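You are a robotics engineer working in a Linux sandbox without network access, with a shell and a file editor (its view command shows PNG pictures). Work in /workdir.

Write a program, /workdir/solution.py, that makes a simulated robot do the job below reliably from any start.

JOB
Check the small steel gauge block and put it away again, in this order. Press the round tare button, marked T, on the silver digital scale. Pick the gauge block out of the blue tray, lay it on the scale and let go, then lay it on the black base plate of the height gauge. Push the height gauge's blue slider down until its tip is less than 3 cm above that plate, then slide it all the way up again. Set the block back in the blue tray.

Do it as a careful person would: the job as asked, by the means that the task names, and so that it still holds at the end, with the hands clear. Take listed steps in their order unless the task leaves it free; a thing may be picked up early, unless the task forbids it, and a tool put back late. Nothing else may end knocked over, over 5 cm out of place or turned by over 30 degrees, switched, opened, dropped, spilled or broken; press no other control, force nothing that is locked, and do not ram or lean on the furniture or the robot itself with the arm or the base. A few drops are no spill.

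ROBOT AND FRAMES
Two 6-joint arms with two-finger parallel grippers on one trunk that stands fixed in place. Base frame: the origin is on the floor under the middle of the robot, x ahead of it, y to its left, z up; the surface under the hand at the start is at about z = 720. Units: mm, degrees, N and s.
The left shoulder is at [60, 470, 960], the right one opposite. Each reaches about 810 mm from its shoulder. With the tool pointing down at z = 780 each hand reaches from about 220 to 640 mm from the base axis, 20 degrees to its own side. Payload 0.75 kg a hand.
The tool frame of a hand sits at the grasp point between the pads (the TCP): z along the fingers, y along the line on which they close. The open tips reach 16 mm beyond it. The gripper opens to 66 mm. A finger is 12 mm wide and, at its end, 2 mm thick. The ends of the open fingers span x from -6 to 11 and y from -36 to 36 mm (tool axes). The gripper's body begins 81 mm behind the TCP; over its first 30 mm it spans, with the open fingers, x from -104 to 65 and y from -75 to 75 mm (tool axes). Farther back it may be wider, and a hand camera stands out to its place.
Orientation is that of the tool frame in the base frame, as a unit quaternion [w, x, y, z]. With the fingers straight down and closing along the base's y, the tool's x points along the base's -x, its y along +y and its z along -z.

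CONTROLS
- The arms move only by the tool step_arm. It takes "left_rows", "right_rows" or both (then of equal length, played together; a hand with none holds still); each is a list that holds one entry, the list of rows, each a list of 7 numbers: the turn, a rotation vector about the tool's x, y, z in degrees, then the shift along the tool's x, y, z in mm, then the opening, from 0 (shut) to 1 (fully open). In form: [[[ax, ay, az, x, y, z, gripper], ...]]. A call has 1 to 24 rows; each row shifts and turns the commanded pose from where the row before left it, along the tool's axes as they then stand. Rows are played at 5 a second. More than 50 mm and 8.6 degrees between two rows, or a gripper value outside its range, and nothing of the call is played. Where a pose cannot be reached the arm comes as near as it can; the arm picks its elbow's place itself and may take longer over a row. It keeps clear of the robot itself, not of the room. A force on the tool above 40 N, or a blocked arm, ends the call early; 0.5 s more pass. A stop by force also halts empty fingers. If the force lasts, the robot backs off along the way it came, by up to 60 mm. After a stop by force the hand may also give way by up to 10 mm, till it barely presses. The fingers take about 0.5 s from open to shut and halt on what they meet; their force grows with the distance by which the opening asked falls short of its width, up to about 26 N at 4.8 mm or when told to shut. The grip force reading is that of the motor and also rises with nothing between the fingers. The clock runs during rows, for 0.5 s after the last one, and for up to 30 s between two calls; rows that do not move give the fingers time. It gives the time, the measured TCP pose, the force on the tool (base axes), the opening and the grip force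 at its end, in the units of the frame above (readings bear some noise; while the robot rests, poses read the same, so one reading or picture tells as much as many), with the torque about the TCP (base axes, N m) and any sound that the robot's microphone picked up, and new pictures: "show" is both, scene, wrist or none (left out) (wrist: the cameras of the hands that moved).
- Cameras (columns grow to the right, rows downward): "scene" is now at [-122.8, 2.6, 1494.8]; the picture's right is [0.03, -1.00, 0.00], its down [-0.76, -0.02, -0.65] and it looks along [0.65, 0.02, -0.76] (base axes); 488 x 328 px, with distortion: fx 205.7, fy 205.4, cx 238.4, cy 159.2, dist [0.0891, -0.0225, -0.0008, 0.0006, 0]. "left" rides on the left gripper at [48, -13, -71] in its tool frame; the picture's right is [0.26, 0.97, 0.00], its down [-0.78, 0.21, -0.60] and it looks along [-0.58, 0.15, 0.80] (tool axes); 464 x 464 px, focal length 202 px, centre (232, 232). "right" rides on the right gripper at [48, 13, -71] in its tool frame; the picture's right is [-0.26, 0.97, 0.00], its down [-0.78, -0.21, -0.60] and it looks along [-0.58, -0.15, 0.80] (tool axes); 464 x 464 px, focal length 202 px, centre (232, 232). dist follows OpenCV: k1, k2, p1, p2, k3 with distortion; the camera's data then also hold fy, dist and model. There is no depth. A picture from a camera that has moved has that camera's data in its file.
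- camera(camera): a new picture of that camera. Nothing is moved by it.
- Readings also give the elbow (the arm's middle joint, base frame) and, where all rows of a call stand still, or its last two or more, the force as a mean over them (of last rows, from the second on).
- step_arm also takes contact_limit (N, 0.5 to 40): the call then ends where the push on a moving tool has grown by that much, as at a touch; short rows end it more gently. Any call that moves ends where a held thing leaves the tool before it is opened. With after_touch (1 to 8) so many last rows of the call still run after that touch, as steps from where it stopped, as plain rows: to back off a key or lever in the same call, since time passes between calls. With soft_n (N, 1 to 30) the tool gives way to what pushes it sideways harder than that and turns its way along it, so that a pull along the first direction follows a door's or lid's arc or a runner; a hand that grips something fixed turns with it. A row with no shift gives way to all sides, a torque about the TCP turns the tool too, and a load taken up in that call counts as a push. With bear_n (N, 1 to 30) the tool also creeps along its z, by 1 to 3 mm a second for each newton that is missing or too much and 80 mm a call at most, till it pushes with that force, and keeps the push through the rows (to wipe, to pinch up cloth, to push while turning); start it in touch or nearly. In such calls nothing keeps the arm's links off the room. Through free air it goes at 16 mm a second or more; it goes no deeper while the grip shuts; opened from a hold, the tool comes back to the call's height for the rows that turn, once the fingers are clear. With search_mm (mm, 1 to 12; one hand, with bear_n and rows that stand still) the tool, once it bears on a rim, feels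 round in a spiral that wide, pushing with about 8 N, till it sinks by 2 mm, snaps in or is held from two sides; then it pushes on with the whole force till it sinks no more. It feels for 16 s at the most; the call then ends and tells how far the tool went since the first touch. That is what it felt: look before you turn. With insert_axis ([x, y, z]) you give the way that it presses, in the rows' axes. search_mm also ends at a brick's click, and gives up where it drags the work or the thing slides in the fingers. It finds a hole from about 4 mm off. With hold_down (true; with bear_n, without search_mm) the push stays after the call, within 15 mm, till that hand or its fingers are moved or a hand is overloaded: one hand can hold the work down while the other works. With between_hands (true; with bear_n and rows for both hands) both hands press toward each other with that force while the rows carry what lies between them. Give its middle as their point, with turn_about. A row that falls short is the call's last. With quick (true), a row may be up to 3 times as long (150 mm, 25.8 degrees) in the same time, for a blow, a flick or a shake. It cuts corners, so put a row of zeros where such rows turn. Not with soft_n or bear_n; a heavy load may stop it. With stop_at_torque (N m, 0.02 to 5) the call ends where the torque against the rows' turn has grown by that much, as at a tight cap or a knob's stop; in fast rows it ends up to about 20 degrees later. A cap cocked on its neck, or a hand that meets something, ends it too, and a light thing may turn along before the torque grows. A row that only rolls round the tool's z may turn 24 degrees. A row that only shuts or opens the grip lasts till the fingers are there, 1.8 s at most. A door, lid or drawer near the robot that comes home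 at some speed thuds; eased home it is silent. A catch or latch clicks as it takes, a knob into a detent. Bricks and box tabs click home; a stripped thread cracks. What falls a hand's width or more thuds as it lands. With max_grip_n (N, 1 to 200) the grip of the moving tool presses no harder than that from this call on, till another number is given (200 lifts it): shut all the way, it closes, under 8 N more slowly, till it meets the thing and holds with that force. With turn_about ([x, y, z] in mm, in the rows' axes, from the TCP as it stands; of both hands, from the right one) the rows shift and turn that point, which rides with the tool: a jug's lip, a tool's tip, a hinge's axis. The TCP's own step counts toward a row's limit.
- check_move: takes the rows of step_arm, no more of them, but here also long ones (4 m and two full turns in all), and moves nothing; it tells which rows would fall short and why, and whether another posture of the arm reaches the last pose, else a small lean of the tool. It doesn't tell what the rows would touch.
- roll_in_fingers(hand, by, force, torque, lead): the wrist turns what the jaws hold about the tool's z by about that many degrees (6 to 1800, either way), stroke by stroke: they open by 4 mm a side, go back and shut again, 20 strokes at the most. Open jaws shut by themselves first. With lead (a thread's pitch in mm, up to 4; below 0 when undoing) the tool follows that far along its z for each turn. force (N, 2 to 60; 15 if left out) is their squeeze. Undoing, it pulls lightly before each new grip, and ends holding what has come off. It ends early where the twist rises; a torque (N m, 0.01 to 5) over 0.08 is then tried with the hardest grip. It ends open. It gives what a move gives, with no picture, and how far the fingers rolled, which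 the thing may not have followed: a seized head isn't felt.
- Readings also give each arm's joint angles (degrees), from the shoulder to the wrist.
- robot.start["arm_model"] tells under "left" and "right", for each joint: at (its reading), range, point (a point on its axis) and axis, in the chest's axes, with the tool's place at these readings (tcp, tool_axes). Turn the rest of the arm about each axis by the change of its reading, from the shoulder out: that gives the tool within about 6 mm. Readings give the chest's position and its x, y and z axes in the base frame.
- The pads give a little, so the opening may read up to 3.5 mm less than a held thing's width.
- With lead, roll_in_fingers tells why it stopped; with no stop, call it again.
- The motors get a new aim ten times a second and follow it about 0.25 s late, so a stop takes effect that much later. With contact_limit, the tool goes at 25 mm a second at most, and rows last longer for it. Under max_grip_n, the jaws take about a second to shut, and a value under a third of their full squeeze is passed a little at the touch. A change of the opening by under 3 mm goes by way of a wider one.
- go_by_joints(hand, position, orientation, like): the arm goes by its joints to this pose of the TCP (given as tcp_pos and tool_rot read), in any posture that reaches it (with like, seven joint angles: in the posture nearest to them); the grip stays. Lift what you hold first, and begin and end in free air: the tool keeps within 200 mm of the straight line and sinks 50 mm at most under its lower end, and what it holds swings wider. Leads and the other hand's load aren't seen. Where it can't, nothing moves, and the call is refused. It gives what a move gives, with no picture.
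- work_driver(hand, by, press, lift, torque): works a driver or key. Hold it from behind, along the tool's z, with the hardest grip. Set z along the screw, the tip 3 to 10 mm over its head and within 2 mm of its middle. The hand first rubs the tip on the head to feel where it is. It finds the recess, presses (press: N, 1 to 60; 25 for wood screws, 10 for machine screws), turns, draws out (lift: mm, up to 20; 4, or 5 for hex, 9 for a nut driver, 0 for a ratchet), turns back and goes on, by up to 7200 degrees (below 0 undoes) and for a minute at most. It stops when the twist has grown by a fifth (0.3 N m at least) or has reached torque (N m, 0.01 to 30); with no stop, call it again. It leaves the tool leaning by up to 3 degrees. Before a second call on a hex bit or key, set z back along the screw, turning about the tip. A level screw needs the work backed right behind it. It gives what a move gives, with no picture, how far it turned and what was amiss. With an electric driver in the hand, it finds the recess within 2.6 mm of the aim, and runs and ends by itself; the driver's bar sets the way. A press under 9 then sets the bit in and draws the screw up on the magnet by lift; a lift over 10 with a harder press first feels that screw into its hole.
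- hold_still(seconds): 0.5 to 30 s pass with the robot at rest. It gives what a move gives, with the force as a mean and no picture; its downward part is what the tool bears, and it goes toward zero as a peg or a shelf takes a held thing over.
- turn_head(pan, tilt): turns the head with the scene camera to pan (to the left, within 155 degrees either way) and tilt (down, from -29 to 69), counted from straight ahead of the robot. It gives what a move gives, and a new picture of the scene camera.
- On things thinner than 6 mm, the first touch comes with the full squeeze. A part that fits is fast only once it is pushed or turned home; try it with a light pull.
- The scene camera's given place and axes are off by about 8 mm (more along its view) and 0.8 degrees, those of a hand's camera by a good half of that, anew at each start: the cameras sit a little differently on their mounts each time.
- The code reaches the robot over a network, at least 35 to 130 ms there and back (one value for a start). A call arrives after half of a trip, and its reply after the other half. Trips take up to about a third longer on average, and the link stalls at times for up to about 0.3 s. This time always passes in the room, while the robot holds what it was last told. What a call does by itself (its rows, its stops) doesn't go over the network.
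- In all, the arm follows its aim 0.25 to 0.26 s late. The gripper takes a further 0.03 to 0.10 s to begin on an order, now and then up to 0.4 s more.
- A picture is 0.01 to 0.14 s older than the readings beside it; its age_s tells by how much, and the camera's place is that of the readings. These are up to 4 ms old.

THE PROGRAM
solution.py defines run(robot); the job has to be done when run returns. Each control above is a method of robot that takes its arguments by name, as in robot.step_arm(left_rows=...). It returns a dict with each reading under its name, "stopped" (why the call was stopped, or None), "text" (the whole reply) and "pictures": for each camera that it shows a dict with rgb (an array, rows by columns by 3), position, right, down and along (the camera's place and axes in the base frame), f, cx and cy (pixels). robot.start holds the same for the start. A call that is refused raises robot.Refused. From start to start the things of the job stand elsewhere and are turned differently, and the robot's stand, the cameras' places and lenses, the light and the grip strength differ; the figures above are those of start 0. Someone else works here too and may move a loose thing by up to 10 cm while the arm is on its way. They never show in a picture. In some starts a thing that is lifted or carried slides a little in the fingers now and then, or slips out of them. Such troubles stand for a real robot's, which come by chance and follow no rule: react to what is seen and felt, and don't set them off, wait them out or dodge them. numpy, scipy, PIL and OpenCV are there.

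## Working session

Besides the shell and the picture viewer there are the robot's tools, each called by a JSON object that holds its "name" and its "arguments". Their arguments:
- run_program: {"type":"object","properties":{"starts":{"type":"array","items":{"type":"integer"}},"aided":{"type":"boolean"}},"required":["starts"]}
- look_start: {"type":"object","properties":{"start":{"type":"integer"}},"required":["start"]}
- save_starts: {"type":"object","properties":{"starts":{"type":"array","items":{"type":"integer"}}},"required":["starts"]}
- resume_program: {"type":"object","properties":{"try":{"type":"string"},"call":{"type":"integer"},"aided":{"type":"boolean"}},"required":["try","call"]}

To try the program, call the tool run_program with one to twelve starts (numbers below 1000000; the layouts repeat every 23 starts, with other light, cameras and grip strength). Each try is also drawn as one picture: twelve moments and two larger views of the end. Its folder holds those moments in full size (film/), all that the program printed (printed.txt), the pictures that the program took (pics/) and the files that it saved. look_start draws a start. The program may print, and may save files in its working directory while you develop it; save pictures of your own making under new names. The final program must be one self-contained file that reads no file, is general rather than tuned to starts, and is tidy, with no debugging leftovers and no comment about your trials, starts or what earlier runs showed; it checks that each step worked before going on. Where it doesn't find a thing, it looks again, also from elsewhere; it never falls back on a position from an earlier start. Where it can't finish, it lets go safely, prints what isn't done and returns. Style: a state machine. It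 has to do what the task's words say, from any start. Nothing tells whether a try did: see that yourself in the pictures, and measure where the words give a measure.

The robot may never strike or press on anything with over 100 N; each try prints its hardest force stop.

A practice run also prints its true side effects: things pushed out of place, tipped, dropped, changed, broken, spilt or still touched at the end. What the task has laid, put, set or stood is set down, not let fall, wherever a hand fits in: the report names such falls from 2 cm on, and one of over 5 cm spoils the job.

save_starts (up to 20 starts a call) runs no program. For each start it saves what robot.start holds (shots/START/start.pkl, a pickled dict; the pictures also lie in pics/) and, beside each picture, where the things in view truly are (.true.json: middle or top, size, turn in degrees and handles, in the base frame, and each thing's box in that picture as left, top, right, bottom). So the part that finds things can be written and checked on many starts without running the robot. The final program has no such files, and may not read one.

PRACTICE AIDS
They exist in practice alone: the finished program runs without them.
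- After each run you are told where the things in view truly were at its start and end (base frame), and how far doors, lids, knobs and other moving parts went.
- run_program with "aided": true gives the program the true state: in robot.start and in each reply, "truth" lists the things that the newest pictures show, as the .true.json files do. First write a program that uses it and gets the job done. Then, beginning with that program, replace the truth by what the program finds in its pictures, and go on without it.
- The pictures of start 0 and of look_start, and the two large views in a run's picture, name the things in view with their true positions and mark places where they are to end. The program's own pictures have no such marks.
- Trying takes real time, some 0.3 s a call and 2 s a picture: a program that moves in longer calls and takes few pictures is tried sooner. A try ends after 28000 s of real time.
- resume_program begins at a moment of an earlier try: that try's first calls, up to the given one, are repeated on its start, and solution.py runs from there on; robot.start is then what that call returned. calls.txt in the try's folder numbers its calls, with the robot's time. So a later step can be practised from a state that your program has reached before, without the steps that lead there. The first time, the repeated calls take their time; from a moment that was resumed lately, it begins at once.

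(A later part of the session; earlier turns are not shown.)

```bash
cd /workdir; cat src/f_arm.py src/g_hand.py src/i_plan.py
```

```text
# ---------------------------------------------------------------- reach and clearance

UPPER_ARM, FOREARM, HAND_LENGTH, FULL_OPENING = 305.8, 300.0, 199.8, 66.0
TOOL_ON_WRIST = np.array([[0, 0, 1], [0, 1, 0], [-1, 0, 0]], float)
PAD = np.array([4.7, 0, 12.0])
FINGERTIP = np.array([4.7, 0, 16.0])
TIP_CORNERS = np.array([(-0.5, 0, 16), (10.2, 0, 16)])
PLATFORM = Thing(Model([np.zeros(0, EDGE)], [((-125, 0, 420), (300, 620, 415), 0)]), 0, 0, 0, 0)
CLUTTER_TOP = BENCH + 32


def pointing(heading, tilt, roll=0):
    """Tool axes with the fingers down, then swung out by tilt toward the heading."""
    return yawed(heading) @ turn(-tilt * EY) @ np.diag([-1.0, 1, -1]) @ yawed(roll)


@functools.lru_cache(maxsize=None)
def hand_points(opening):
    """Points all over the outside of a hand, in the tool frame."""
    sections = np.array([[(-0.5, 0, 16), (-0.5, 2, 16), (10, 0, 16), (10, 2, 16)],
                         [(-19, 4, -38), (-19, 22, -38), (22, 3, -38), (22, 27, -38)],
                         [(-26, 4, -80), (-26, 32, -80), (26, 4, -80), (26, 32, -80)]])
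    finger = np.vstack([*np.linspace(sections[0], sections[1], 7), *np.linspace(sections[1], sections[2], 4)[1:]])
    finger = finger + opening / 2 * EY
    return np.vstack([finger, finger * (1, -1, 1), grid((38, 52, 65), (-25, 0, 25), (-58, -75, -95)),
                      grid(span(34, 17), span(75, 15), [-81]), grid((-34, 34), span(75, 25), [-111]),
                      grid((-104, -87, -70, -52), span(34, 17), [-100]), grid([-104], (-30, 0, 30), (-130, -160)),
                      grid((-45, 45), (-45, 45), (-140, -170, -200, -230))])


def clearances(points, things, floor):
    return np.min([points[:, 2] - floor] + [thing.distance(points) for thing in [PLATFORM, *things]], axis=0)


class Arm:
    """Joints here are heading, slopes of upper arm and forearm, and the wrist's twist, bend and roll."""

    def __init__(self, side):
        self.shoulder = np.array([60.0, 470.0 if side == "left" else -470.0, 960.0])

    def joints(self, pose):
        way = pose.backed(HAND_LENGTH).place - self.shoulder
        reach = norm(way)
        heading, slope = math.degrees(math.atan2(way[1], way[0])), math.degrees(math.asin(way[2] / reach))
        above, below = (math.degrees(math.acos(np.clip((a * a + reach * reach - b * b) / (2 * a * reach), -1, 1)))
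                        for a, b in ((UPPER_ARM, FOREARM), (FOREARM, UPPER_ARM)))
        hand = turn((slope - below) * EY) @ yawed(-heading) @ pose.rot @ TOOL_ON_WRIST.T
        wrist = (math.atan2(hand[1, 0], -hand[2, 0]), math.acos(np.clip(hand[0, 0], -1, 1)),
                 math.atan2(hand[0, 1], hand[0, 2]))
        return np.array([heading, slope + above, slope - below, *np.degrees(wrist)])

    def elbow_and_wrist(self, joints):
        elbow = self.shoulder + UPPER_ARM * yawed(joints[0]) @ turn(-joints[1] * EY) @ EX
        return elbow, elbow + FOREARM * yawed(joints[0]) @ turn(-joints[2] * EY) @ EX

    def pose(self, joints):
        heading, _, slope, twist, bend, roll = joints
        rot = yawed(heading) @ turn(-slope * EY) @ turn(twist * EX) @ turn(bend * EY) @ turn(roll * EX)
        return Pose(self.elbow_and_wrist(joints)[1] + HAND_LENGTH * rot[:, 0], rot @ TOOL_ON_WRIST)

    @staticmethod
    def spare(joints):
        """Degrees left to the nearest joint limit or straight joint."""
        heading, upper, fore, twist, bend, roll = joints
        return min(130 - abs(heading), upper - 9.5, (upper - fore - 20) / 2, 155 - upper + fore,
                   170 - abs(twist), bend - 12, 123 - bend, 170 - abs(roll))

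    def swing(self, start, end, step):
        """Poses from one to another with all joints turning evenly."""
        first, last = self.joints(start), self.joints(end)
        count = max(len(start.line_to(end, 0.8 * step)), math.ceil(np.abs(last - first).max() / 6))
        return [self.pose(joints) for joints in np.linspace(first, last, count + 1)[1:]]

    def within_reach(self, pose):
        """The pose drawn in level toward the shoulder as far as needed."""
        way = pose.backed(HAND_LENGTH).place - self.shoulder
        excess = norm(way[:2]) - math.sqrt(max(565 ** 2 - way[2] ** 2, 0))
        return pose.shifted(-max(excess, 0) * way * (1, 1, 0) / norm(way[:2]))


# ---------------------------------------------------------------- a hand

class Trouble(Exception):
    """A step did not go as it should."""


class Hand:
    """One arm and gripper; its poses are the readings set right by the level of its last look."""

    def __init__(self, robot, side):
        self.robot, self.side = robot, side
        self.arm = Arm(side)
        self.level = np.zeros(3)
        self.opening = FULL_OPENING
        self.laden = False
        self.note(robot.start)
        self.mount = Mount(robot.start["pictures"][side], self.read)

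    def note(self, reply):
        self.reply = reply
        w, x, y, z = reply[f"{self.side}_tool_rot"]
        self.read = Pose(reply[f"{self.side}_tcp_pos"], Rotation.from_quat([x, y, z, w]).as_matrix())
        self.width = reply[f"{self.side}_grip_width"]
        self.upward_force = reply[f"{self.side}_contact_force"][2]
        self.clicked = "click" in str(reply.get("heard"))

    @property
    def pose(self):
        return Pose(self.read.place + self.level[2] * EZ, turn(self.level * (1, 1, 0)) @ self.read.rot)

    def as_read(self, pose):
        return Pose(pose.place - self.level[2] * EZ, turn(self.level * (-1, -1, 0)) @ pose.rot)

    def joints(self, pose):
        return self.arm.joints(self.as_read(pose))

    def follow(self, path, rest=1, **options):
        """Play a path of poses, then some rows at rest; returns why it was cut short, or None."""
        poses = [self.read] + [self.as_read(pose) for pose in path]
        steps = [[*turn_vector(a.rot.T @ b.rot), *a.to_local(b.place)] for a, b in zip(poses, poses[1:])]
        rows = [[*map(float, step), self.opening / FULL_OPENING] for step in steps + [[0] * 6] * rest]
        for first in range(0, len(rows), 24):
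            self.note(self.robot.step_arm(**{f"{self.side}_rows": [rows[first:first + 24]]}, **options))
            if self.reply["stopped"]:
                break
        return self.reply["stopped"]

    def move(self, path, rest=1):
        stopped = self.follow(path, rest)
        if self.laden and self.width < 5:
            raise Trouble("the block slipped out of the fingers")
        if stopped:
            raise Trouble(f"the {self.side} arm was stopped: {stopped}")

    def settle(self, pose, across, upright=6.0, step=25):
        """Go straight to a pose, and correct until the readings are that near to it."""
        for _ in range(6):
            miss = pose.place - self.pose.place
            if norm(miss[:2]) < across and abs(miss[2]) < upright and norm(turn_vector(pose.rot @ self.pose.rot.T)) < 2.5:
                return
            self.move(self.pose.line_to(pose, step))
        if norm(pose.place - self.pose.place) > across + upright + 6:
            raise Trouble(f"the {self.side} hand did not get to its place")

    def sink(self, goal, beyond, push, click=False):
        """Sink in short steps on the upright line through the goal, and at most that far beyond it.

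        Ends at a touch: when the force has grown by push, the tool stays behind its command, or it clicks.
        Returns how far the tool then trails its command, or None if it met nothing.
        """
        trail, free = 0.0, 6.0
        while (left := self.pose.place[2] - goal.place[2]) > -beyond:
            aim = goal.raised(left - np.clip(left / 2, 2.5, 6))
            self.move([aim])
            short = self.pose.place[2] - aim.place[2]
            trail = max(short + (trail if short > 1 else 0), 0)
            if self.upward_force > free + push or trail > push + (1 if left < 4 else 12) or (click and self.clicked):
                return trail
            if short < 1 and left > 6:
                free = max(free, self.upward_force)
        return None

    def ease(self, trail):
        """Take the press off what the tool bears on."""
        self.move([self.pose.raised(trail + 3)])

    def set_opening(self, opening):
        self.opening = opening
        self.follow([], rest=4)

    def picture(self):
        self.follow([], show="wrist")
        return self.reply["pictures"][self.side]

    def measure_mount(self):
        self.mount.measure(self.picture(), self.width)

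    def view(self):
        picture = self.picture()
        view = View(picture, self.read.rot @ self.mount.rot, self.read.to_world(self.mount.eye), self.read.place,
                    self.mount.blind(picture, self.width, self.laden))
        view.level = self.level
        return view

    def outline(self, pose, opening):
        """Points on the hand and along the underside of the forearm."""
        elbow, wrist = self.arm.elbow_and_wrist(self.arm.joints(pose))
        return np.vstack([pose.to_world(hand_points(round(opening))), np.linspace(elbow, wrist, 8) - 45 * EZ])

    def strain(self, poses, things, opening):
        """How ill these working poses suit the arm: 0 is at ease, infinite is out of the question."""
        spare = min(self.arm.spare(self.joints(pose)) for pose in poses)
        if spare < 1:
            return math.inf
        room = math.inf
        for pose in poses:
            points = self.outline(pose, opening)
            far = np.linalg.norm(pose.to_local(points) * (1, 0, 1) - FINGERTIP, axis=1)
            room = min(room, (clearances(points, things, BENCH) * 80 / np.clip(far, 1, 80))[far > 25].min())
        if room < 4:
            return math.inf
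        return (max(10 - spare, 0) / 5) ** 2 + (max(25 - room, 0) / 10) ** 2

    def route(self, goal, things):
        """The most direct way to a pose that keeps clear of the things."""
        start, step = self.pose, 25 if self.laden else 42
        tall = max(things, key=lambda thing: thing.model.edges["at"][:, 2].max(), default=PLATFORM)

        def room(pose):
            return clearances(self.outline(pose, max(self.opening, self.width)), things, CLUTTER_TOP).min()

        def via(pose, back, height):
            away = (pose.place - tall.place) * (1, 1, 0)
            return self.arm.within_reach(pose.raised(height - pose.place[2]).shifted(back * away / max(norm(away), 1)))

        def margin(path):
            joints = np.array([self.joints(pose) for pose in [start] + path])
            if np.abs(np.diff(joints, axis=0)).max() > 25:
                return -math.inf
            if min(map(self.arm.spare, joints)) < min(self.arm.spare(joints[0]), 0):
                return -math.inf
            return min(room(pose) - min(25, *(r - 2 + 0.25 * norm(pose.place - end.place) for end, r in ends))
                       for pose in path)

        def paths():
            yield start.line_to(goal, step)
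            top = max(start.place[2], goal.place[2])
            for lift, back in sorted(itertools.product((0, 30, 80, 160, 290), (0, 60, 130)), key=sum):
                a, b = via(start, back, top + lift), via(goal, back, top + lift)
                for middle in (a.line_to(b, step), self.arm.swing(a, b, step)):
                    yield start.line_to(a, step) + middle + b.line_to(goal, step)

        ends = [(start, room(start)), (goal, room(goal))]
        best, best_margin = None, -12
        for path in paths():
            found = margin(path)
            if found >= 0:
                return path
            if found > best_margin:
                best, best_margin = path, found
        if best is None:
            raise Trouble(f"there is no clear way for the {self.side} hand")
        return best

    def travel(self, goal, things):
        path = self.route(goal, things)
        self.move([pose for a, b in zip([self.pose] + path, path) for pose in a.line_to(b, 48, 8.4)])
        self.settle(goal, 10, 12)


# ---------------------------------------------------------------- choosing poses

TILTS = (8, 14, 20, 25, 30, 36, 42)
TIP_GAP = 3.5
SLIDE = 73.0
FORK_OPENING = 30.0
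# How the block is held: its model, the tool's tilt, quarter turns, opening and height over the planned one.
Grip = collections.namedtuple("Grip", "model tilt quarter opening height")
# How the fingers straddle the slider's tab: their heading from the gauge's, their tilt and their roll.
Fork = collections.namedtuple("Fork", "bearing tilt roll")


def grip_pose(place, heading, tilt):
    """The pads over a place on a level surface, with the fingertips just clear of it."""
    rot = pointing(heading, tilt)
    pose = Pose(place - rot @ PAD, rot)
    return pose.raised(place[2] + TIP_GAP - pose.to_world(TIP_CORNERS)[:, 2].min())


def button_pose(scale, heading, tilt):
    """The foremost corner of the shut fingers on the button."""
    rot = pointing(heading, tilt)
    return Pose(scale.to_world(BUTTON) - rot @ (TIP_CORNERS[1] - 1.5 * EX), rot)


def fork_pose(gauge, travel, bearing, tilt, roll):
    """The fingers above and below the slider's tab, when it is that far down."""
    rot = pointing(gauge.yaw + bearing, tilt, roll)
    tab = gauge.to_world(TAB - 3 * EY - travel * EZ)
    return Pose(tab - rot @ (FINGERTIP - 7 * EZ), rot)


def fork_play(tilt):
    """How far the forked fingers move from the middle before one of them meets the tab."""
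    pitch = math.radians(abs(90 - tilt))
    return (FORK_OPENING / 2 - 10 * math.sin(pitch)) / math.cos(pitch) - 5.2


def lifting_tilt(hand, gauge, travel, bearing, roll, slope):
    """The fork's tilt at that travel for a given slope of the upper arm.

    Far out the shoulder can hold the slider's weight but not raise it, so the wrist does the lifting.
    """
    tilts = np.arange(110, 45, -8)
    slopes = [hand.joints(fork_pose(gauge, travel, bearing, tilt, roll))[1] for tilt in tilts]
    return float(np.interp(slope, np.maximum.accumulate(slopes), tilts))


def wrist_cost(hand, pose):
    twist, _, roll = hand.joints(pose)[3:]
    return (twist / 120) ** 2 + (roll / 120) ** 2


def cheapest(options, what):
    """The option, a tuple that begins with its cost, that costs least."""
    best = min(options, key=lambda option: option[0], default=(math.inf,))
    if best[0] == math.inf:
        raise Trouble(f"no hand can get at {what}")
    return best


def plan_press(hands, bench):
    """Hand, heading and tilt for the tare button."""
    def options():
        for hand, tilt, heading in itertools.product(hands, TILTS, span(120, 15)):
            pose = button_pose(bench.things["scale"], heading, tilt)
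            cost = hand.strain([pose.raised(-8), pose.raised(45)], bench.all(but="scale"), 0)
            yield cost + (tilt / 25) ** 2 + wrist_cost(hand, pose), hand, heading, tilt

    return cheapest(options(), "the tare button")[1:]


def grasp_options(hand, bench, block, tilt):
    """Ways to grip the block: cost, quarter turns from its long axis, opening."""
    for quarter, play in itertools.product(range(4), (24, 14, 8)):
        opening = 2 * block.model.half[1 - quarter % 2] + play
        pose = grip_pose(block.place, block.yaw + 90 * quarter, tilt)
        cost = hand.strain([pose, pose.raised(45)], bench.all(), opening) + wrist_cost(hand, pose)
        yield cost + 0.6 * (quarter % 2) + (24 - play) / 8, quarter, opening


def lay_options(hand, bench, name, tilt, quarter, opening):
    """Ways to lay the block on a thing: cost, place on the thing, heading."""
    thing, (centre, half) = bench.things[name], BEDS[name]
    free_x, free_y = np.subtract(half, 26)
    toward = thing.place - hand.arm.shoulder
    headings = math.degrees(math.atan2(toward[1], toward[0])) + span(60, 20)
    if name == "tray":
        headings = thing.yaw + 90 * quarter + np.array([0, 180, 20, -20, 160, 200, 90, 270])
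    for shift, heading in itertools.product(grid(span(free_x, free_x / 2), span(free_y, free_y / 2), [0]), headings):
        pose = grip_pose(thing.to_world(centre + shift), heading, tilt)
        askew = abs(wrap(heading - 90 * quarter - thing.yaw, 180)) / 20 if name == "tray" else 0
        cost = (norm(shift) / 50) ** 2 + askew + wrist_cost(hand, pose)
        yield cost, pose, centre + shift, heading


def plan_lay(hand, bench, name, tilt, quarter, opening):
    """The best way to lay the block on a thing: cost, place on the thing, heading."""
    best = (math.inf, None, None)
    for cost, pose, spot, heading in sorted(lay_options(hand, bench, name, tilt, quarter, opening), key=lambda o: o[0]):
        if cost < best[0]:
            cost += hand.strain([pose, pose.raised(45)], bench.all(), opening)
            if cost < best[0]:
                best = cost, spot, heading
    return best


def plan_carry(hands, bench, block, name):
    """Hand, tilt, quarter turns and opening with which the block can be both picked and laid.

    The first hand is preferred.
    """
    def options():
        for (rank, hand), tilt in itertools.product(enumerate(hands), TILTS):
            cost, quarter, opening = min(grasp_options(hand, bench, block, tilt))
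            if cost < math.inf:
                cost += plan_lay(hand, bench, name, tilt, quarter, opening)[0]
                yield cost + (tilt / 35) ** 2 + 6 * rank, hand, tilt, quarter, opening

    return cheapest(options(), "the block and its next place")[1:]


def rank_hands(hands, bench):
    """The hands, with the one first that best reaches all three places of the block."""
    return sorted(hands, key=lambda hand: sum(
        min(min(plan_lay(hand, bench, name, tilt, 0, 44)[0] + (tilt / 35) ** 2 for tilt in TILTS[::2]), 50)
        for name in BEDS))


def plan_fork(hands, bench):
    """Hand, and bearing, tilt and roll, for pushing the slider down and lifting it again."""
    gauge = bench.things["gauge"]

    def strain(hand, travel, *style):
        pose = fork_pose(gauge, travel, *style)
        things = bench.all(but="gauge") + [gauge.moved(dtravel=travel - gauge.travel)]
        return hand.strain([pose, pose.backed(70)], things, 50)

    def options():
        for hand, bearing, tilt, roll in itertools.product(hands, range(0, 101, 10), (55, 62, 70, 78), (90, -90)):
            cost = sum(strain(hand, travel, bearing, tilt, roll) for travel in (SLIDE + 12, -12))
            if cost < math.inf:
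                lowest = fork_pose(gauge, SLIDE - 5, bearing, tilt, roll)
                last_tilt = lifting_tilt(hand, gauge, -15, bearing, roll, hand.joints(lowest)[1])
                cost += strain(hand, -15, bearing, last_tilt, roll) + wrist_cost(hand, lowest) / 2
                yield cost + ((tilt - 72) / 15) ** 2 + ((bearing - 50) / 60) ** 2, hand, Fork(bearing, tilt, roll)

    return cheapest(options(), "the slider")[1:]


def plan_vantage(hand, bench, pose, distance):
    """A pose about that far off a working pose, from which the hand's camera sees it."""
    options = []
    for back, up in ((1, 0), (0.7, 0.4), (0.4, 0.7), (0, 0.9), (0.6, 0), (0, 0.6)):
        vantage = pose.backed(back * distance).raised(up * distance)
        options.append((hand.strain([vantage], bench.all(), FULL_OPENING) + 3 * (1 - back), vantage))
    return cheapest(options, "a place to look from")[1]


def plan_glance(hands, bench, place):
    """Hand and pose from which to look for the block about a place."""
    def options():
        for (rank, hand), tilt, heading in itertools.product(enumerate(hands), TILTS[::2], span(90, 30)):
            pose = grip_pose(place, heading, tilt)
            cost = hand.strain([pose.backed(130)], bench.all(), FULL_OPENING) + wrist_cost(hand, pose)
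            yield cost + (tilt / 25) ** 2 + 3 * rank, hand, pose

    return cheapest(options(), "the block")[1:]
```

```bash
cd /workdir; cat src/j_job.py; cat dev/dbg.py dev/rec.py dev/lib.py dev/mk.sh dev/sum.py dev/mont.py
```

```text
# ---------------------------------------------------------------- the job

class State(enum.Enum):
    FIND = "find the tray, the scale and the height gauge"
    TARE = "press the tare button"
    PICK = "pick up the block"
    LAY = "lay the block down"
    CHECK = "check where the block lies"
    SLIDE_DOWN = "push the slider down"
    SLIDE_UP = "slide the slider up"
    CLEAR = "take the hands away"
    DONE = "done"


# The steps of the job, each with the state that begins it and the thing that the block goes to.
STEPS = [("find the things", State.FIND, None),
         ("press the tare button", State.TARE, None),
         ("lay the block on the scale", State.PICK, "scale"),
         ("lay the block on the base plate", State.PICK, "gauge"),
         ("push the slider down", State.SLIDE_DOWN, None),
         ("slide the slider up", State.SLIDE_UP, None),
         ("set the block back in the tray", State.PICK, "tray"),
         ("take the hands away", State.CLEAR, None)]
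TRIES_A_STEP = 7
HEAD_POSES = [(0, 52), (30, 50), (-30, 50), (0, 40), (55, 55), (-55, 55)]


class Job:
    def __init__(self, robot):
        self.robot = robot
        self.hands = [Hand(robot, side) for side in ("left", "right")]
        self.hand = None
        self.bench = Bench()
        self.step = 0
        self.grip = None
        self.fork = None
        self.lost_at = None

    def run(self):
        actions = {State.FIND: self.find, State.TARE: self.tare, State.PICK: self.pick, State.LAY: self.lay,
                   State.CHECK: self.check, State.SLIDE_DOWN: self.slide_down, State.SLIDE_UP: self.slide_up,
                   State.CLEAR: self.clear}
        state, failures = State.FIND, collections.Counter()
        while state is not State.DONE:
            try:
                state = actions[state]()
            except (Trouble, self.robot.Refused) as trouble:
                print(f"Could not {state.value}: {trouble}.")
                failures[self.step] += 1
                if failures[self.step] >= TRIES_A_STEP:
                    return self.give_up()
                state = self.recover()
        print("The job is done.")

    def next_step(self):
        self.step += 1
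        return STEPS[self.step][1] if self.step < len(STEPS) else State.DONE

    @property
    def target(self):
        return STEPS[self.step][2]

    # ------------------------------------------------------------ moving and looking

    def park(self, hand):
        hand.travel(Pose((330, hand.arm.shoulder[1], 1120), pointing(0, 0)), self.bench.all())

    def use(self, hand):
        """Make this the working hand, with the other one out of the way."""
        if self.hand not in (None, hand):
            self.park(self.hand)
        self.hand = hand

    def look_over(self, names):
        """Find things with the head camera, turning the head until each has been seen."""
        missing = list(names)
        for pan, tilt in HEAD_POSES:
            view = head_view(self.robot.turn_head(pan=pan, tilt=tilt)["pictures"]["scene"])
            for name in list(missing):
                thing = self.bench.overview(view, name)
                if thing:
                    self.bench.update(name, thing)
                    missing.remove(name)
            if not missing:
                return
        raise Trouble(f"the {' and the '.join(missing)} did not show")

    def look_at(self, name, pose, distance=130):
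        """Take the working hand to where it sees a working pose, and find the thing there."""
        for farther in (0, 70):
            self.hand.travel(plan_vantage(self.hand, self.bench, pose, distance + farther), self.bench.all())
            if not self.hand.laden and self.hand.opening < FULL_OPENING:
                self.hand.set_opening(FULL_OPENING)
            view = self.hand.view()
            if name is None or self.bench.survey(view, name):
                self.hand.level = view.level
                return view
        self.park(self.hand)
        self.look_over([name])
        raise Trouble(f"the {name} was not where it had been")

    def track(self, thing, what):
        view = self.hand.view()
        found = self.bench.track(view, thing)
        if found is None:
            raise Trouble(f"{what} was not where it had been")
        self.hand.level = view.level
        return found

    def track_thing(self, name):
        self.bench.update(name, self.track(self.bench.things[name], f"the {name}"))

    def aim_at(self, name, plan):
        """Look from near the pose that plan gives, until that pose holds still; returns the last plan."""
        for _ in range(3):
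            hand, pose, choice = plan()
            self.use(hand)
            before = self.bench.things[name]
            self.look_at(name, pose)
            after = self.bench.things[name]
            if norm(after.place - before.place) < 40 and abs(wrap(after.yaw - before.yaw)) < 12:
                break
        return choice

    # ------------------------------------------------------------ the states

    def find(self):
        for hand in self.hands:
            hand.mount.measure(self.robot.start["pictures"][hand.side], self.robot.start[f"{hand.side}_grip_width"])
            self.park(hand)
            hand.measure_mount()
        self.look_over(MODELS)
        self.hands = rank_hands(self.hands, self.bench)
        return self.next_step()

    def tare(self):
        def plan():
            hand, *style = plan_press(self.hands, self.bench)
            return hand, button_pose(self.bench.things["scale"], *style), style

        def button():
            return button_pose(self.bench.things["scale"], *style)

        style = self.aim_at("scale", plan)
        hand = self.hand
        hand.opening = 0
        for height in (45, 16):
            hand.settle(button().raised(height), 2.5)
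            self.track_thing("scale")
        hand.settle(button().raised(10), 1.5)
        hand.sink(button(), 8, 8, click=True)
        pressed = hand.clicked
        hand.settle(hand.pose.raised(60), 10, 15)
        if not pressed:
            raise Trouble("the button did not click")
        return self.next_step()

    def seek_block(self):
        """Find the block: where it was last, then over each of the things."""
        bench = self.bench
        spots = [self.lost_at] if bench.block is None and self.lost_at is not None else []
        spots += [bench.block.place] if bench.block else []
        spots += [bench.things[name].to_world(BEDS[name][0]) for name in BEDS]
        for spot in spots:
            hand, pose = plan_glance(self.hands, bench, spot)
            self.use(hand)
            nearest = min(bench.things, key=lambda name: bench.things[name].distance(spot))
            view = self.look_at(nearest, pose, 160)
            if bench.find_block(view, [*bench.things, None], spot, 180, BLOCK_LIES):
                return
        raise Trouble("the block did not show")

    def view_block(self, pose):
        """Look at the block and what it lies on; tells whether it is still there."""
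        bench = self.bench
        view = self.look_at(bench.support, pose)
        return any(bench.find_block(view, [bench.support], bench.block.place, reach, [bench.block.model])
                   for reach in (30, 130))

    def pick(self):
        bench = self.bench

        def grasp():
            return grip_pose(bench.block.place, heading + wrap(bench.block.yaw - heading, 90), tilt)

        if bench.block is None:
            self.seek_block()
        for _ in range(3):
            hand, tilt, quarter, opening = plan_carry(self.hands, bench, bench.block, self.target)
            heading, before = bench.block.yaw + 90 * quarter, bench.block
            self.use(hand)
            if not self.view_block(grasp()):
                self.lost_at, bench.block = bench.block.place, None
                raise Trouble("the block was not where it had been")
            if norm(bench.block.place - before.place) < 20 and abs(wrap(bench.block.yaw - before.yaw, 180)) < 10:
                break
        hand.opening = opening
        for height in (48, 16):
            hand.settle(grasp().raised(height), 2.5)
            bench.block = self.track(bench.block, "the block")
        trail = hand.sink(grasp(), -1, 4)
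        if trail is not None:
            if hand.pose.place[2] > grasp().place[2] + 4:
                raise Trouble("something holds the fingers up")
            hand.ease(trail)
        hand.set_opening(0)
        thickness = 2 * bench.block.model.half[1 - quarter % 2]
        if not -4.5 < hand.width - thickness < 2:
            hand.set_opening(opening)
            raise Trouble("the fingers did not get a proper hold")
        self.grip = Grip(bench.block.model, tilt, quarter, opening, hand.pose.place[2] - grasp().place[2])
        hand.laden, bench.block = True, None
        hand.settle(hand.pose.raised(max(BENCH + 85 - hand.pose.place[2], 35)), 10, 10, step=15)
        return State.LAY

    def lay(self):
        bench, hand, grip, name = self.bench, self.hand, self.grip, self.target

        def plan():
            _, spot, heading = cheapest([plan_lay(hand, bench, name, grip.tilt, grip.quarter, grip.opening)], name)
            return hand, grip_pose(bench.things[name].to_world(spot), heading, grip.tilt), (spot, heading)

        spot, heading = self.aim_at(name, plan)
        place = bench.things[name].to_world(spot)
        goal = grip_pose(place, heading, grip.tilt).raised(grip.height)
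        hand.settle(goal.raised(48), 4)
        hand.settle(goal.raised(14), 3)
        trail = hand.sink(goal, 14, 4)
        if trail is None:
            raise Trouble("the block met nothing to lie on")
        hand.ease(trail)
        self.let_go()
        bench.block, bench.support = Thing(grip.model, *place[:2], heading - 90 * grip.quarter, place[2]), name
        hand.settle(hand.pose.raised(50), 8, 12)
        return State.CHECK

    def let_go(self):
        self.hand.laden = False
        self.hand.set_opening(self.grip.opening)

    def check(self):
        bench = self.bench
        if not self.view_block(self.hand.pose.raised(-45)):
            self.lost_at, bench.block = bench.block.place, None
            raise Trouble("the block is not where it was laid")
        if not bench.lies_on(self.target, bench.block.place, BEDS):
            raise Trouble("the block lies beside its place")
        return self.next_step()

    def fork_at(self, travel):
        return fork_pose(self.bench.things["gauge"], travel, *self.fork)

    def read_slider(self):
        view = self.hand.view()
        travel = self.bench.measure_slider(view)
        if travel is None:
            raise Trouble("the slider did not show")
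        self.hand.level = view.level
        return travel

    def fork_slider(self):
        """Put the fingers above and below the slider's tab; returns how far it is down."""
        def plan():
            hand, self.fork = plan_fork(self.hands, self.bench)
            return hand, self.fork_at(self.bench.things["gauge"].travel), None

        self.aim_at("gauge", plan)
        travel = self.read_slider()
        self.hand.opening = 50
        for distance in (60, 36):
            self.hand.settle(self.fork_at(travel).backed(distance), 2.5, 4)
            travel = self.read_slider()
        self.hand.settle(self.fork_at(travel).backed(12), 2.5, 5, step=8)
        self.hand.settle(self.fork_at(travel), 2.5, 5, step=8)
        return travel

    def leave_slider(self):
        self.hand.set_opening(50)
        self.hand.settle(self.hand.pose.backed(60), 8, 10, step=12)
        self.fork = None

    def slide_down(self):
        start = self.fork_slider()
        self.hand.set_opening(FORK_OPENING)
        end = SLIDE + fork_play(self.fork.tilt)
        for travel in stages(start, end, 22):
            self.hand.settle(self.fork_at(travel), 4, 5, step=8)
        self.hand.set_opening(FULL_OPENING)
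        height = TIP_HEIGHT - self.read_slider()
        if height > 26:
            raise Trouble(f"the tip is still {height:.0f} mm above the plate")
        return self.next_step()

    def slide_up(self):
        start = self.bench.things["gauge"].travel if self.fork else self.fork_slider()
        hand, gauge = self.hand, self.bench.things["gauge"]
        start -= fork_play(self.fork.tilt) - 3
        hand.set_opening(FORK_OPENING)
        hand.settle(self.fork_at(start), 5, 6, step=8)
        top = -fork_play(90) - 3
        for travel in [*stages(start, top, 18), top]:
            tilt = lifting_tilt(hand, gauge, travel, self.fork.bearing, self.fork.roll, hand.joints(hand.pose)[1])
            self.fork = self.fork._replace(tilt=tilt)
            hand.move(hand.pose.line_to(self.fork_at(travel), 6))
        hand.move([self.fork_at(top + 8)])
        self.leave_slider()
        hand.set_opening(FULL_OPENING)
        travel = self.read_slider()
        if travel > 3.5:
            raise Trouble(f"the slider is still {travel:.0f} mm down")
        return self.next_step()

    def clear(self):
        self.park(self.hand)
        return self.next_step()

    # ------------------------------------------------------------ troubles

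    def recover(self):
        """Back the working hand away from what it was at; returns the state to go on in."""
        hand = self.hand
        if hand is not None:
            if hand.laden and hand.width < 5:
                hand.laden, self.lost_at = False, hand.pose.to_world(PAD) * (1, 1, 0) + BENCH * EZ
            with contextlib.suppress(Trouble, self.robot.Refused):
                if self.fork:
                    self.leave_slider()
                elif hand.pose.place[2] < BENCH + 100:
                    hand.settle(hand.pose.raised(BENCH + 100 - hand.pose.place[2]), 10, 12)
            self.fork = None
        return State.LAY if hand is not None and hand.laden else STEPS[self.step][1]

    def give_up(self):
        """Set down what is held, take the hands away and say what is left undone."""
        self.recover()
        with contextlib.suppress(Trouble, self.robot.Refused):
            if self.hand is not None and self.hand.laden:
                self.hand.sink(self.hand.pose.raised(BENCH + 15 - self.hand.pose.place[2]), 10, 4)
                self.let_go()
                self.recover()
        with contextlib.suppress(Trouble, self.robot.Refused):
            if self.hand is not None:
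                self.park(self.hand)
        print("Not done: " + "; ".join(step[0] for step in STEPS[self.step:]) + ".")


def run(robot):
    Job(robot).run()
_N=[0]
def _wrap(cls,name,after):
    f=getattr(cls,name)
    def g(self,*a,**k):
        pre=(dict(self.things),self.block,self.support,a[0].level.copy()) if cls is Bench else None
        t0=_tm.process_time(); r=f(self,*a,**k); after(self,a,r,pre,_tm.process_time()-t0); return r
    setattr(cls,name,g)
_V=[]
def _enc(t): return None if t is None else ([k for k,m in list(MODELS.items())+list(enumerate(BLOCK_LIES)) if m is t.model][0],*t.place,t.yaw,t.travel)
def _shot(kind):
    def after(b,a,r,pre,dt):
        v=a[0]; _N[0]+=1; tag=f'{_N[0]:02d}{kind}'
        t={'sv':lambda:b.things[a[1]],'tr':lambda:r,'sl':lambda:b.things['gauge'],'fb':lambda:b.block,'ov':lambda:r}[kind]()
        ok=r is not None and r is not False
        say(' ',tag,'OK' if ok else 'FAIL',*((_enc(t)[0],t.score,t.seen,t.place,t.yaw,t.travel) if t and ok else ()),'lv',v.level,b.support if kind=='fb' else '',f'{dt:.1f}s')
        things=b.all()+[b.block]
        if kind=='tr' and r: things=[x for x in things if x is not a[1]]+[r]
        if kind=='ov': things=[r]
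        _draw(v,things,tag)
        _V.append(dict(tag=tag,rgb=v.rgb,f=v.f,centre=v.centre,rot=v.rot,eye=v.eye,pivot=v.pivot,clear=np.packbits(v.clear),level=pre[3],things={k:_enc(t) for k,t in pre[0].items()},block=_enc(pre[1]),support=pre[2],
            args=[_enc(x) if isinstance(x,Thing) else [BLOCK_LIES.index(m) for m in x] if isinstance(x,list) and isinstance(x[0],Model) else x for x in a[1:]],result=_enc(t) if ok else None,level_after=v.level,call=len(_R.log)-1))
    return after
for _n,_k in (('survey','sv'),('track','tr'),('measure_slider','sl'),('find_block','fb'),('overview','ov')): _wrap(Bench,_n,_shot(_k))
def _st(h,a,r,pre,dt):
    R=h.reply; s=h.side; x=[l for l in R['text'].split('\n') if not l.startswith(('t:','left_','right_','chest','head','left joints','right joints','stops so far'))]
    say(f'   #{len(_R.log)-1}',s[0],R['t'],len(a[0]),h.pose.place,'miss',(h.pose.place-a[0][-1].place) if a[0] else '','F',R[s+'_contact_force'],'w',h.width,R[s+'_finger_force'],'j',R[s+'_joint angles'][1],*[l[:130] for l in x])
_wrap(Hand,'follow',_st)
for _n in ('find','tare','pick','lay','check','slide_down','slide_up','clear','recover','seek_block'):
    def _mk(n):
        f=getattr(Job,n)
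        def g(self):
            say('==',n,self.step,'call',len(_R.log)-1)
            try: return f(self)
            except Trouble as e: say('!!',str(e)); raise
        setattr(Job,n,g)
    _mk(_n)
for _n in ('plan_press','plan_carry','plan_fork'):
    def _mk(n):
        f=globals()[n]
        def g(*a):
            t0=_tm.process_time(); r=f(*a); say(' ',n,r[0].side,*r[1:],f'{_tm.process_time()-t0:.1f}s'); return r
        globals()[n]=g
    _mk(_n)
_sink=Hand.sink
def _f(h,goal,*a,**k):
    r=_sink(h,goal,*a,**k); say('  sink',r,'miss',h.pose.place-goal.place); return r
Hand.sink=_f
def run(robot):
    global _R
    _R=Rec(robot)
    try: Job(_R).run()
    finally:
        for n,k,r in _R.log[1:]: r.pop('pictures',None)
        _R.dump(); _pk.dump(_V,open('views.pkl','wb'))

# ---- development only: recording
import pickle as _pk, time as _tm
class Rec:
    def __init__(s,robot): s._r=robot; s.log=[('start',{},robot.start)]; s.start=robot.start; s.Refused=robot.Refused
    def __getattr__(s,n):
        f=getattr(s._r,n)
        def g(**k):
            r=f(**k); s.log.append((n,k,r)); return r
        return g
    def dump(s): _pk.dump(s.log,open('log.pkl','wb'))
def _draw(v,things,name):
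    s=2; im=cv2.resize(np.ascontiguousarray(v.rgb[:,:,::-1]),None,fx=s,fy=s,interpolation=cv2.INTER_CUBIC)
    things=[t for t in things if t]
    for t in things:
        i,n,to,f=v.matches(t,None,[o for o in things if o is not t],1.0)
        for u,ff in zip(v.pixels(t.to_world(t.edge_places()[i])),f): cv2.circle(im,tuple(np.rint((u+.5)*s-.5).astype(int)),1,(0,255,0) if ff>.3 else (0,0,255),-1)
    cv2.imwrite(name+'.jpg',np.ascontiguousarray(im[::-1,::-1]) if v.width==v.height else im)
_F=None
def say(*a):
    global _F
    _F=_F or open('trace.txt','w')
    print(*[np.round(x,1).tolist() if isinstance(x,np.ndarray) else round(float(x),2) if isinstance(x,(float,np.floating)) else x for x in a],file=_F,flush=True)
import sys,glob,os; sys.path.insert(0,'/workdir/dev'); os.chdir('/workdir')
for f in sorted(glob.glob('/workdir/src/*.py')): exec(compile(open(f).read(),f,'exec'))
from data import *
from mont import mont
import time
def draw(v,things,level=None,s=2,flip=True):
    im=cv2.resize(np.ascontiguousarray(v.rgb[:,:,::-1]),None,fx=s,fy=s,interpolation=cv2.INTER_CUBIC)
    m=cv2.resize((~v.clear).astype(np.uint8),None,fx=s,fy=s,interpolation=0)>0; im[m,2]=np.minimum(im[m,2],215)+40
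    for t in things:
        i,n,to,f=v.matches(t,level,[o for o in things if o is not t],1.0)
        for u,ff in zip(v.pixels(t.to_world(t.edge_places()[i]),level),f): cv2.circle(im,tuple(np.rint((u+.5)*s-.5).astype(int)),1,(0,255,0) if ff>.3 else (0,0,255),-1)
    return np.ascontiguousarray(im[::-1,::-1]) if flip else im
def truths(r):
    b=[t for t in r['truth'] if t['name']=='gauge block'][0]; yaw=b['yaw']+90; c=np.array(b['centre']); R=yawed(yaw)
    return {k:Thing(m,*(c+R@v)[:2],yaw) for k,m,v in(('tray',TRAY,(0,0,0)),('scale',SCALE,(120,-180,0)),('gauge',GAUGE,(195,100,0)))}
def dec(e):
    if e is None: return None
    m=MODELS[e[0]] if e[0] in MODELS else BLOCK_LIES[e[0]]
    return Thing(m,e[1],e[2],e[4],e[3],e[5])
def load(pat,kinds=None,tags=None):
    for d in sorted(glob.glob('/workdir/runs/'+pat)):
        if not os.path.exists(d+'/views.pkl'): continue
        for r in pickle.load(open(d+'/views.pkl','rb')):
            if (kinds and r['tag'][-2:] not in kinds) or (tags and r['tag'] not in tags): continue
            r['name']=os.path.basename(d).replace('start','')+'/'+r['tag']; yield r
def mk(r):
    h,w=r['rgb'].shape[:2]; clear=np.unpackbits(r['clear'])[:h*w].reshape(h,w)>0
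    v=View(dict(rgb=r['rgb'],f=r['f'],cx=r['centre'][0]+.5,cy=r['centre'][1]+.5),r['rot'],r['eye'],r['pivot'],~clear); v.level=r['level'].copy()
    b=Bench(); b.things={k:dec(e) for k,e in r['things'].items()}; b.block=dec(r['block']); b.support=r['support']
    return v,b
def sheet(ims,cols,out='/workdir/v/m.jpg',names=None):
    ims=[i.copy() for i in ims]
    for i,n in zip(ims,names or []): cv2.putText(i,n,(3,14),0,0.5,(0,255,255),1)
    H=max(i.shape[0] for i in ims);W=max(i.shape[1] for i in ims)
    ims=[np.pad(i,((0,H-i.shape[0]),(0,W-i.shape[1]),(0,0))) for i in ims]
    while len(ims)%cols: ims.append(np.zeros_like(ims[0]))
    cv2.imwrite(out,np.vstack([np.hstack(ims[i:i+cols]) for i in range(0,len(ims),cols)]))
cd /workdir
if [ "$1" = final ]; then cat src/*.py > solution.py; else cat src/*.py dev/rec.py dev/dbg.py > solution.py; fi
python -c "exec(open('solution.py').read())"
import sys,glob,re,numpy as np
for d in sorted(glob.glob(f'/workdir/runs/{sys.argv[1]}_*'),key=lambda s:int(s.split('start')[-1])):
    try: T=open(d+'/trace.txt').read().split('\n')
    except Exception: print(d,'no trace'); continue
    out=[];st='';mx={};t=0
    for l in T:
        if l.startswith('=='):
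            st=l.split()[1]
            if st not in('recover',): out.append('|'+{'slide_down':'DN','slide_up':'UP','seek_block':'seek'}.get(st,st))
        elif l.startswith('!!'): out.append('!!'+l[3:50]+'!!')
        elif (m:=re.match(r'\s+(\d+)(\w\w) (OK|FAIL)(?: (\S+) (\S+))?',l)):
            ok=m[3]=='OK'
            if not ok: out.append(f'{m[1]}{m[2]}X')
            elif len(sys.argv)>2 or float(m[5])<0.5 or (m[4] in '12'): out.append(f'{m[1]}{m[2]}{"" if m[4] not in "12" else "L"+m[4]}{m[5][1:4]}')
        elif (m:=re.match(r'\s+sink (\S+) miss \[(.*)\]',l)): out.append('s%+.0f'%eval(m[2])[2]+('n' if m[1]=='None' else ''))
        elif (m:=re.search(r'#\d+ . (\S+) .*F \[(.*?)\]',l)):
            t=float(m[1]); F=np.linalg.norm(eval(m[2]))
            if F>34: out.append(f'F{F:.0f}')
            if 'heard' in l and 'click' not in l: out.append(l[l.index('heard'):][:30])
    print(d.split('/')[-1],f'{t:.0f}s',' '.join(out)[:900])
import sys,cv2,numpy as np
def mont(files,out,cols,scale=1.0,labels=None):
    ims=[cv2.imread(f) if isinstance(f,str) else f for f in files]
    ims=[cv2.resize(i,None,fx=scale,fy=scale,interpolation=cv2.INTER_CUBIC) if scale!=1 else i for i in ims]
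    h=max(i.shape[0] for i in ims); w=max(i.shape[1] for i in ims)
    rows=(len(ims)+cols-1)//cols
    M=np.zeros((rows*h,cols*w,3),np.uint8)
    for k,i in enumerate(ims):
        r,c=divmod(k,cols); M[r*h:r*h+i.shape[0],c*w:c*w+i.shape[1]]=i
        l=labels[k] if labels else (files[k][-28:] if isinstance(files[k],str) else str(k))
        cv2.putText(M,str(l),(c*w+3,r*h+14),0,0.45,(0,255,255),1)
    cv2.imwrite(out,M)
if __name__=='__main__':
    mont(sys.argv[4:],sys.argv[1],int(sys.argv[2]),float(sys.argv[3]))
```

```bash
cd /workdir; cat dev/ov1.py dev/ov2.py dev/data.py; ls runs | tail -30; ls runs/013_start5 | head -80; ls /tmp/ov*.pkl
```

```text
from lib import *
import json
def scenes():
    for n,s,r in views('scene'): yield f'4_{n}',head_view(r['pictures']['scene']),truths(r)
    def tr(n):
        T={}
        for f in glob.glob(f'shots/{n%23}/**/*.true.json',recursive=True):
            j=json.load(open(f))
            for t in (j if isinstance(j,list) else j.get('things',[])): T[t['name']]=t
        return truths({'truth':[T['gauge block']]})
    last=None
    for r in load(sys.argv[2] if len(sys.argv)>2 else '0*',['ov']):
        key=(r['name'].split('/')[0],r['call'])
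        if key==last or r['call']>12: continue
        last=key; yield r['name'],mk(r)[0],tr(int(key[0].split('_')[1]))
if __name__=='__main__':
  part=int(sys.argv[1]); out=[]
  for i,(name,v,T) in enumerate(scenes()):
    if i%2!=part: continue
    for k,m in MODELS.items():
        sh=grid(np.arange(170,900,14),span(800,14),[0])
        c=v.search(Thing(m,0,0,0),sh,np.arange(0,m.symmetry,10),[np.zeros(3)],2,12,True)
        for rank,(g,l) in enumerate(c):
            (f,),lv=v.fit([g],[(20,20,10,0)],l,(.5,.5,8),(4,3,2,1.5,1))
            idx,_,_,fo=v.matches(f,lv,[],1.0); col,row,_,_,_,facing=(a[0] for a in v.sight(f,np.zeros((1,3)),lv))
            blind=facing&~v.shows(np.stack([col,row],1))
            ok=norm(f.place-T[k].place)<35 and abs(wrap(f.yaw-T[k].yaw,m.symmetry))<10
            out.append(dict(name=name,k=k,rank=rank,ok=ok,d=norm(f.place-T[k].place),dy=wrap(f.yaw-T[k].yaw),idx=idx,found=fo,blind=np.flatnonzero(blind),like=v.likeness(f)[0],score=f.score,place=f.place))
  pickle.dump(out,open(f'/tmp/ov{part}.pkl','wb'))
from lib import *
D=pickle.load(open('/tmp/ov0.pkl','rb'))+pickle.load(open('/tmp/ov1.pkl','rb'))
def side(e): return (np.rint(np.arctan2(e['out'][:,1],e['out'][:,0])/(np.pi/2)).astype(int)%4)
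def f0(c): return c['score']*c['like']
def bal(c,p=0.0,fl=0.05):
    e=MODELS[c['k']].edges[c['idx']]; g=side(e); n=np.bincount(g,minlength=4); s=np.bincount(g,c['found'],4)/np.maximum(n,1)
    w=np.minimum(n,10); 
    return (np.exp((w*np.log(s+fl)).sum()/max(w.sum(),1))-fl)*len(e)/(len(e)+.04*len(MODELS[c['k']].edges))
def share(c): return len(c['idx'])/max(len(c['idx'])+len(c['blind']),1)
FS={'old':f0,'share':lambda c:f0(c)*share(c),'bal':lambda c:bal(c)*c['like'],'bal*sh':lambda c:bal(c)*c['like']*share(c),'bal*sh^.5':lambda c:bal(c)*c['like']*share(c)**.5,'bal*sh*l^.5':lambda c:bal(c)*c['like']**.5*share(c)}
names=sorted({c['name'] for c in D})
for k in MODELS:
    for fn,f in FS.items():
        G=[];B=[]
        for n in names:
            C=[c for c in D if c['k']==k and c['name']==n]
            G.append(max([f(c) for c in C if c['ok']],default=0)); B.append(max([f(c) for c in C if c['d']>45],default=0))
        G,B=np.array(G),np.array(B)
        print(k,fn,'good',np.sort(G)[:5].round(2),'bad',np.sort(B)[-4:].round(2),'margin',np.sort(G-B)[:4].round(2))
for n in names:
    C=[c for c in D if c['k']=='scale' and c['name']==n]; f=FS['bal*sh']
    print(n,[(c['rank'],round(c['d']),round(c['dy']),round(float(f(c)),2),round(float(c['like']),2)) for c in C if c['d']<45][:4])
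import pickle,glob,re,numpy as np
def runs(pat='runs/004_*'):
    for d in sorted(glob.glob(pat),key=lambda s:int(s.split('start')[-1].split('_')[0])):
        yield int(d.split('start')[-1].split('_')[0]),pickle.load(open(d+'/log.pkl','rb'))
def views(tag,pat='runs/004_*'):
    for n,L in runs(pat):
        for t,side,p,R,r in L:
            if t==tag: yield n,side,r
def bgr(p,flip=True):
    a=p['rgb'][:,:,::-1]
    return np.ascontiguousarray(a[::-1,::-1] if flip else a)
004_start10
004_start14
004_start2
004_start20
004_start3
004_start31
004_start36
004_start39
004_start5
004_start6
004_start7
005_start0
005_start1
005_start5
006_start0
006_start10
006_start14
006_start5
007_start14
008_start14
009_start14
010_start14
011_start14
012_start14
013_start0
013_start14
013_start2
013_start20
013_start5
013_start7
01ov.jpg
02ov.jpg
03ov.jpg
04ov.jpg
05ov.jpg
06sv.jpg
07tr.jpg
08tr.jpg
09sv.jpg
10fb.jpg
11sv.jpg
12fb.jpg
13tr.jpg
14tr.jpg
15sv.jpg
16sv.jpg
17fb.jpg
18sv.jpg
19fb.jpg
20tr.jpg
21tr.jpg
22sv.jpg
23sv.jpg
24fb.jpg
25sv.jpg
26sl.jpg
27sl.jpg
28sl.jpg
29sl.jpg
30sv.jpg
31sv.jpg
32ov.jpg
33ov.jpg
34ov.jpg
35sv.jpg
36sv.jpg
37ov.jpg
38ov.jpg
39ov.jpg
40sv.jpg
41sv.jpg
42ov.jpg
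43ov.jpg
44ov.jpg
45sv.jpg
46sv.jpg
47ov.jpg
48ov.jpg
49ov.jpg
50sv.jpg
51sv.jpg
52ov.jpg
53ov.jpg
54ov.jpg
55ov.jpg
56sv.jpg
57sv.jpg
58ov.jpg
59ov.jpg
60ov.jpg
61ov.jpg
62ov.jpg
63ov.jpg
calls.txt
film
film.png
log.pkl
pics
printed.txt
solution.py
trace.txt
views.pkl
/tmp/ov0.pkl
/tmp/ov1.pkl
```

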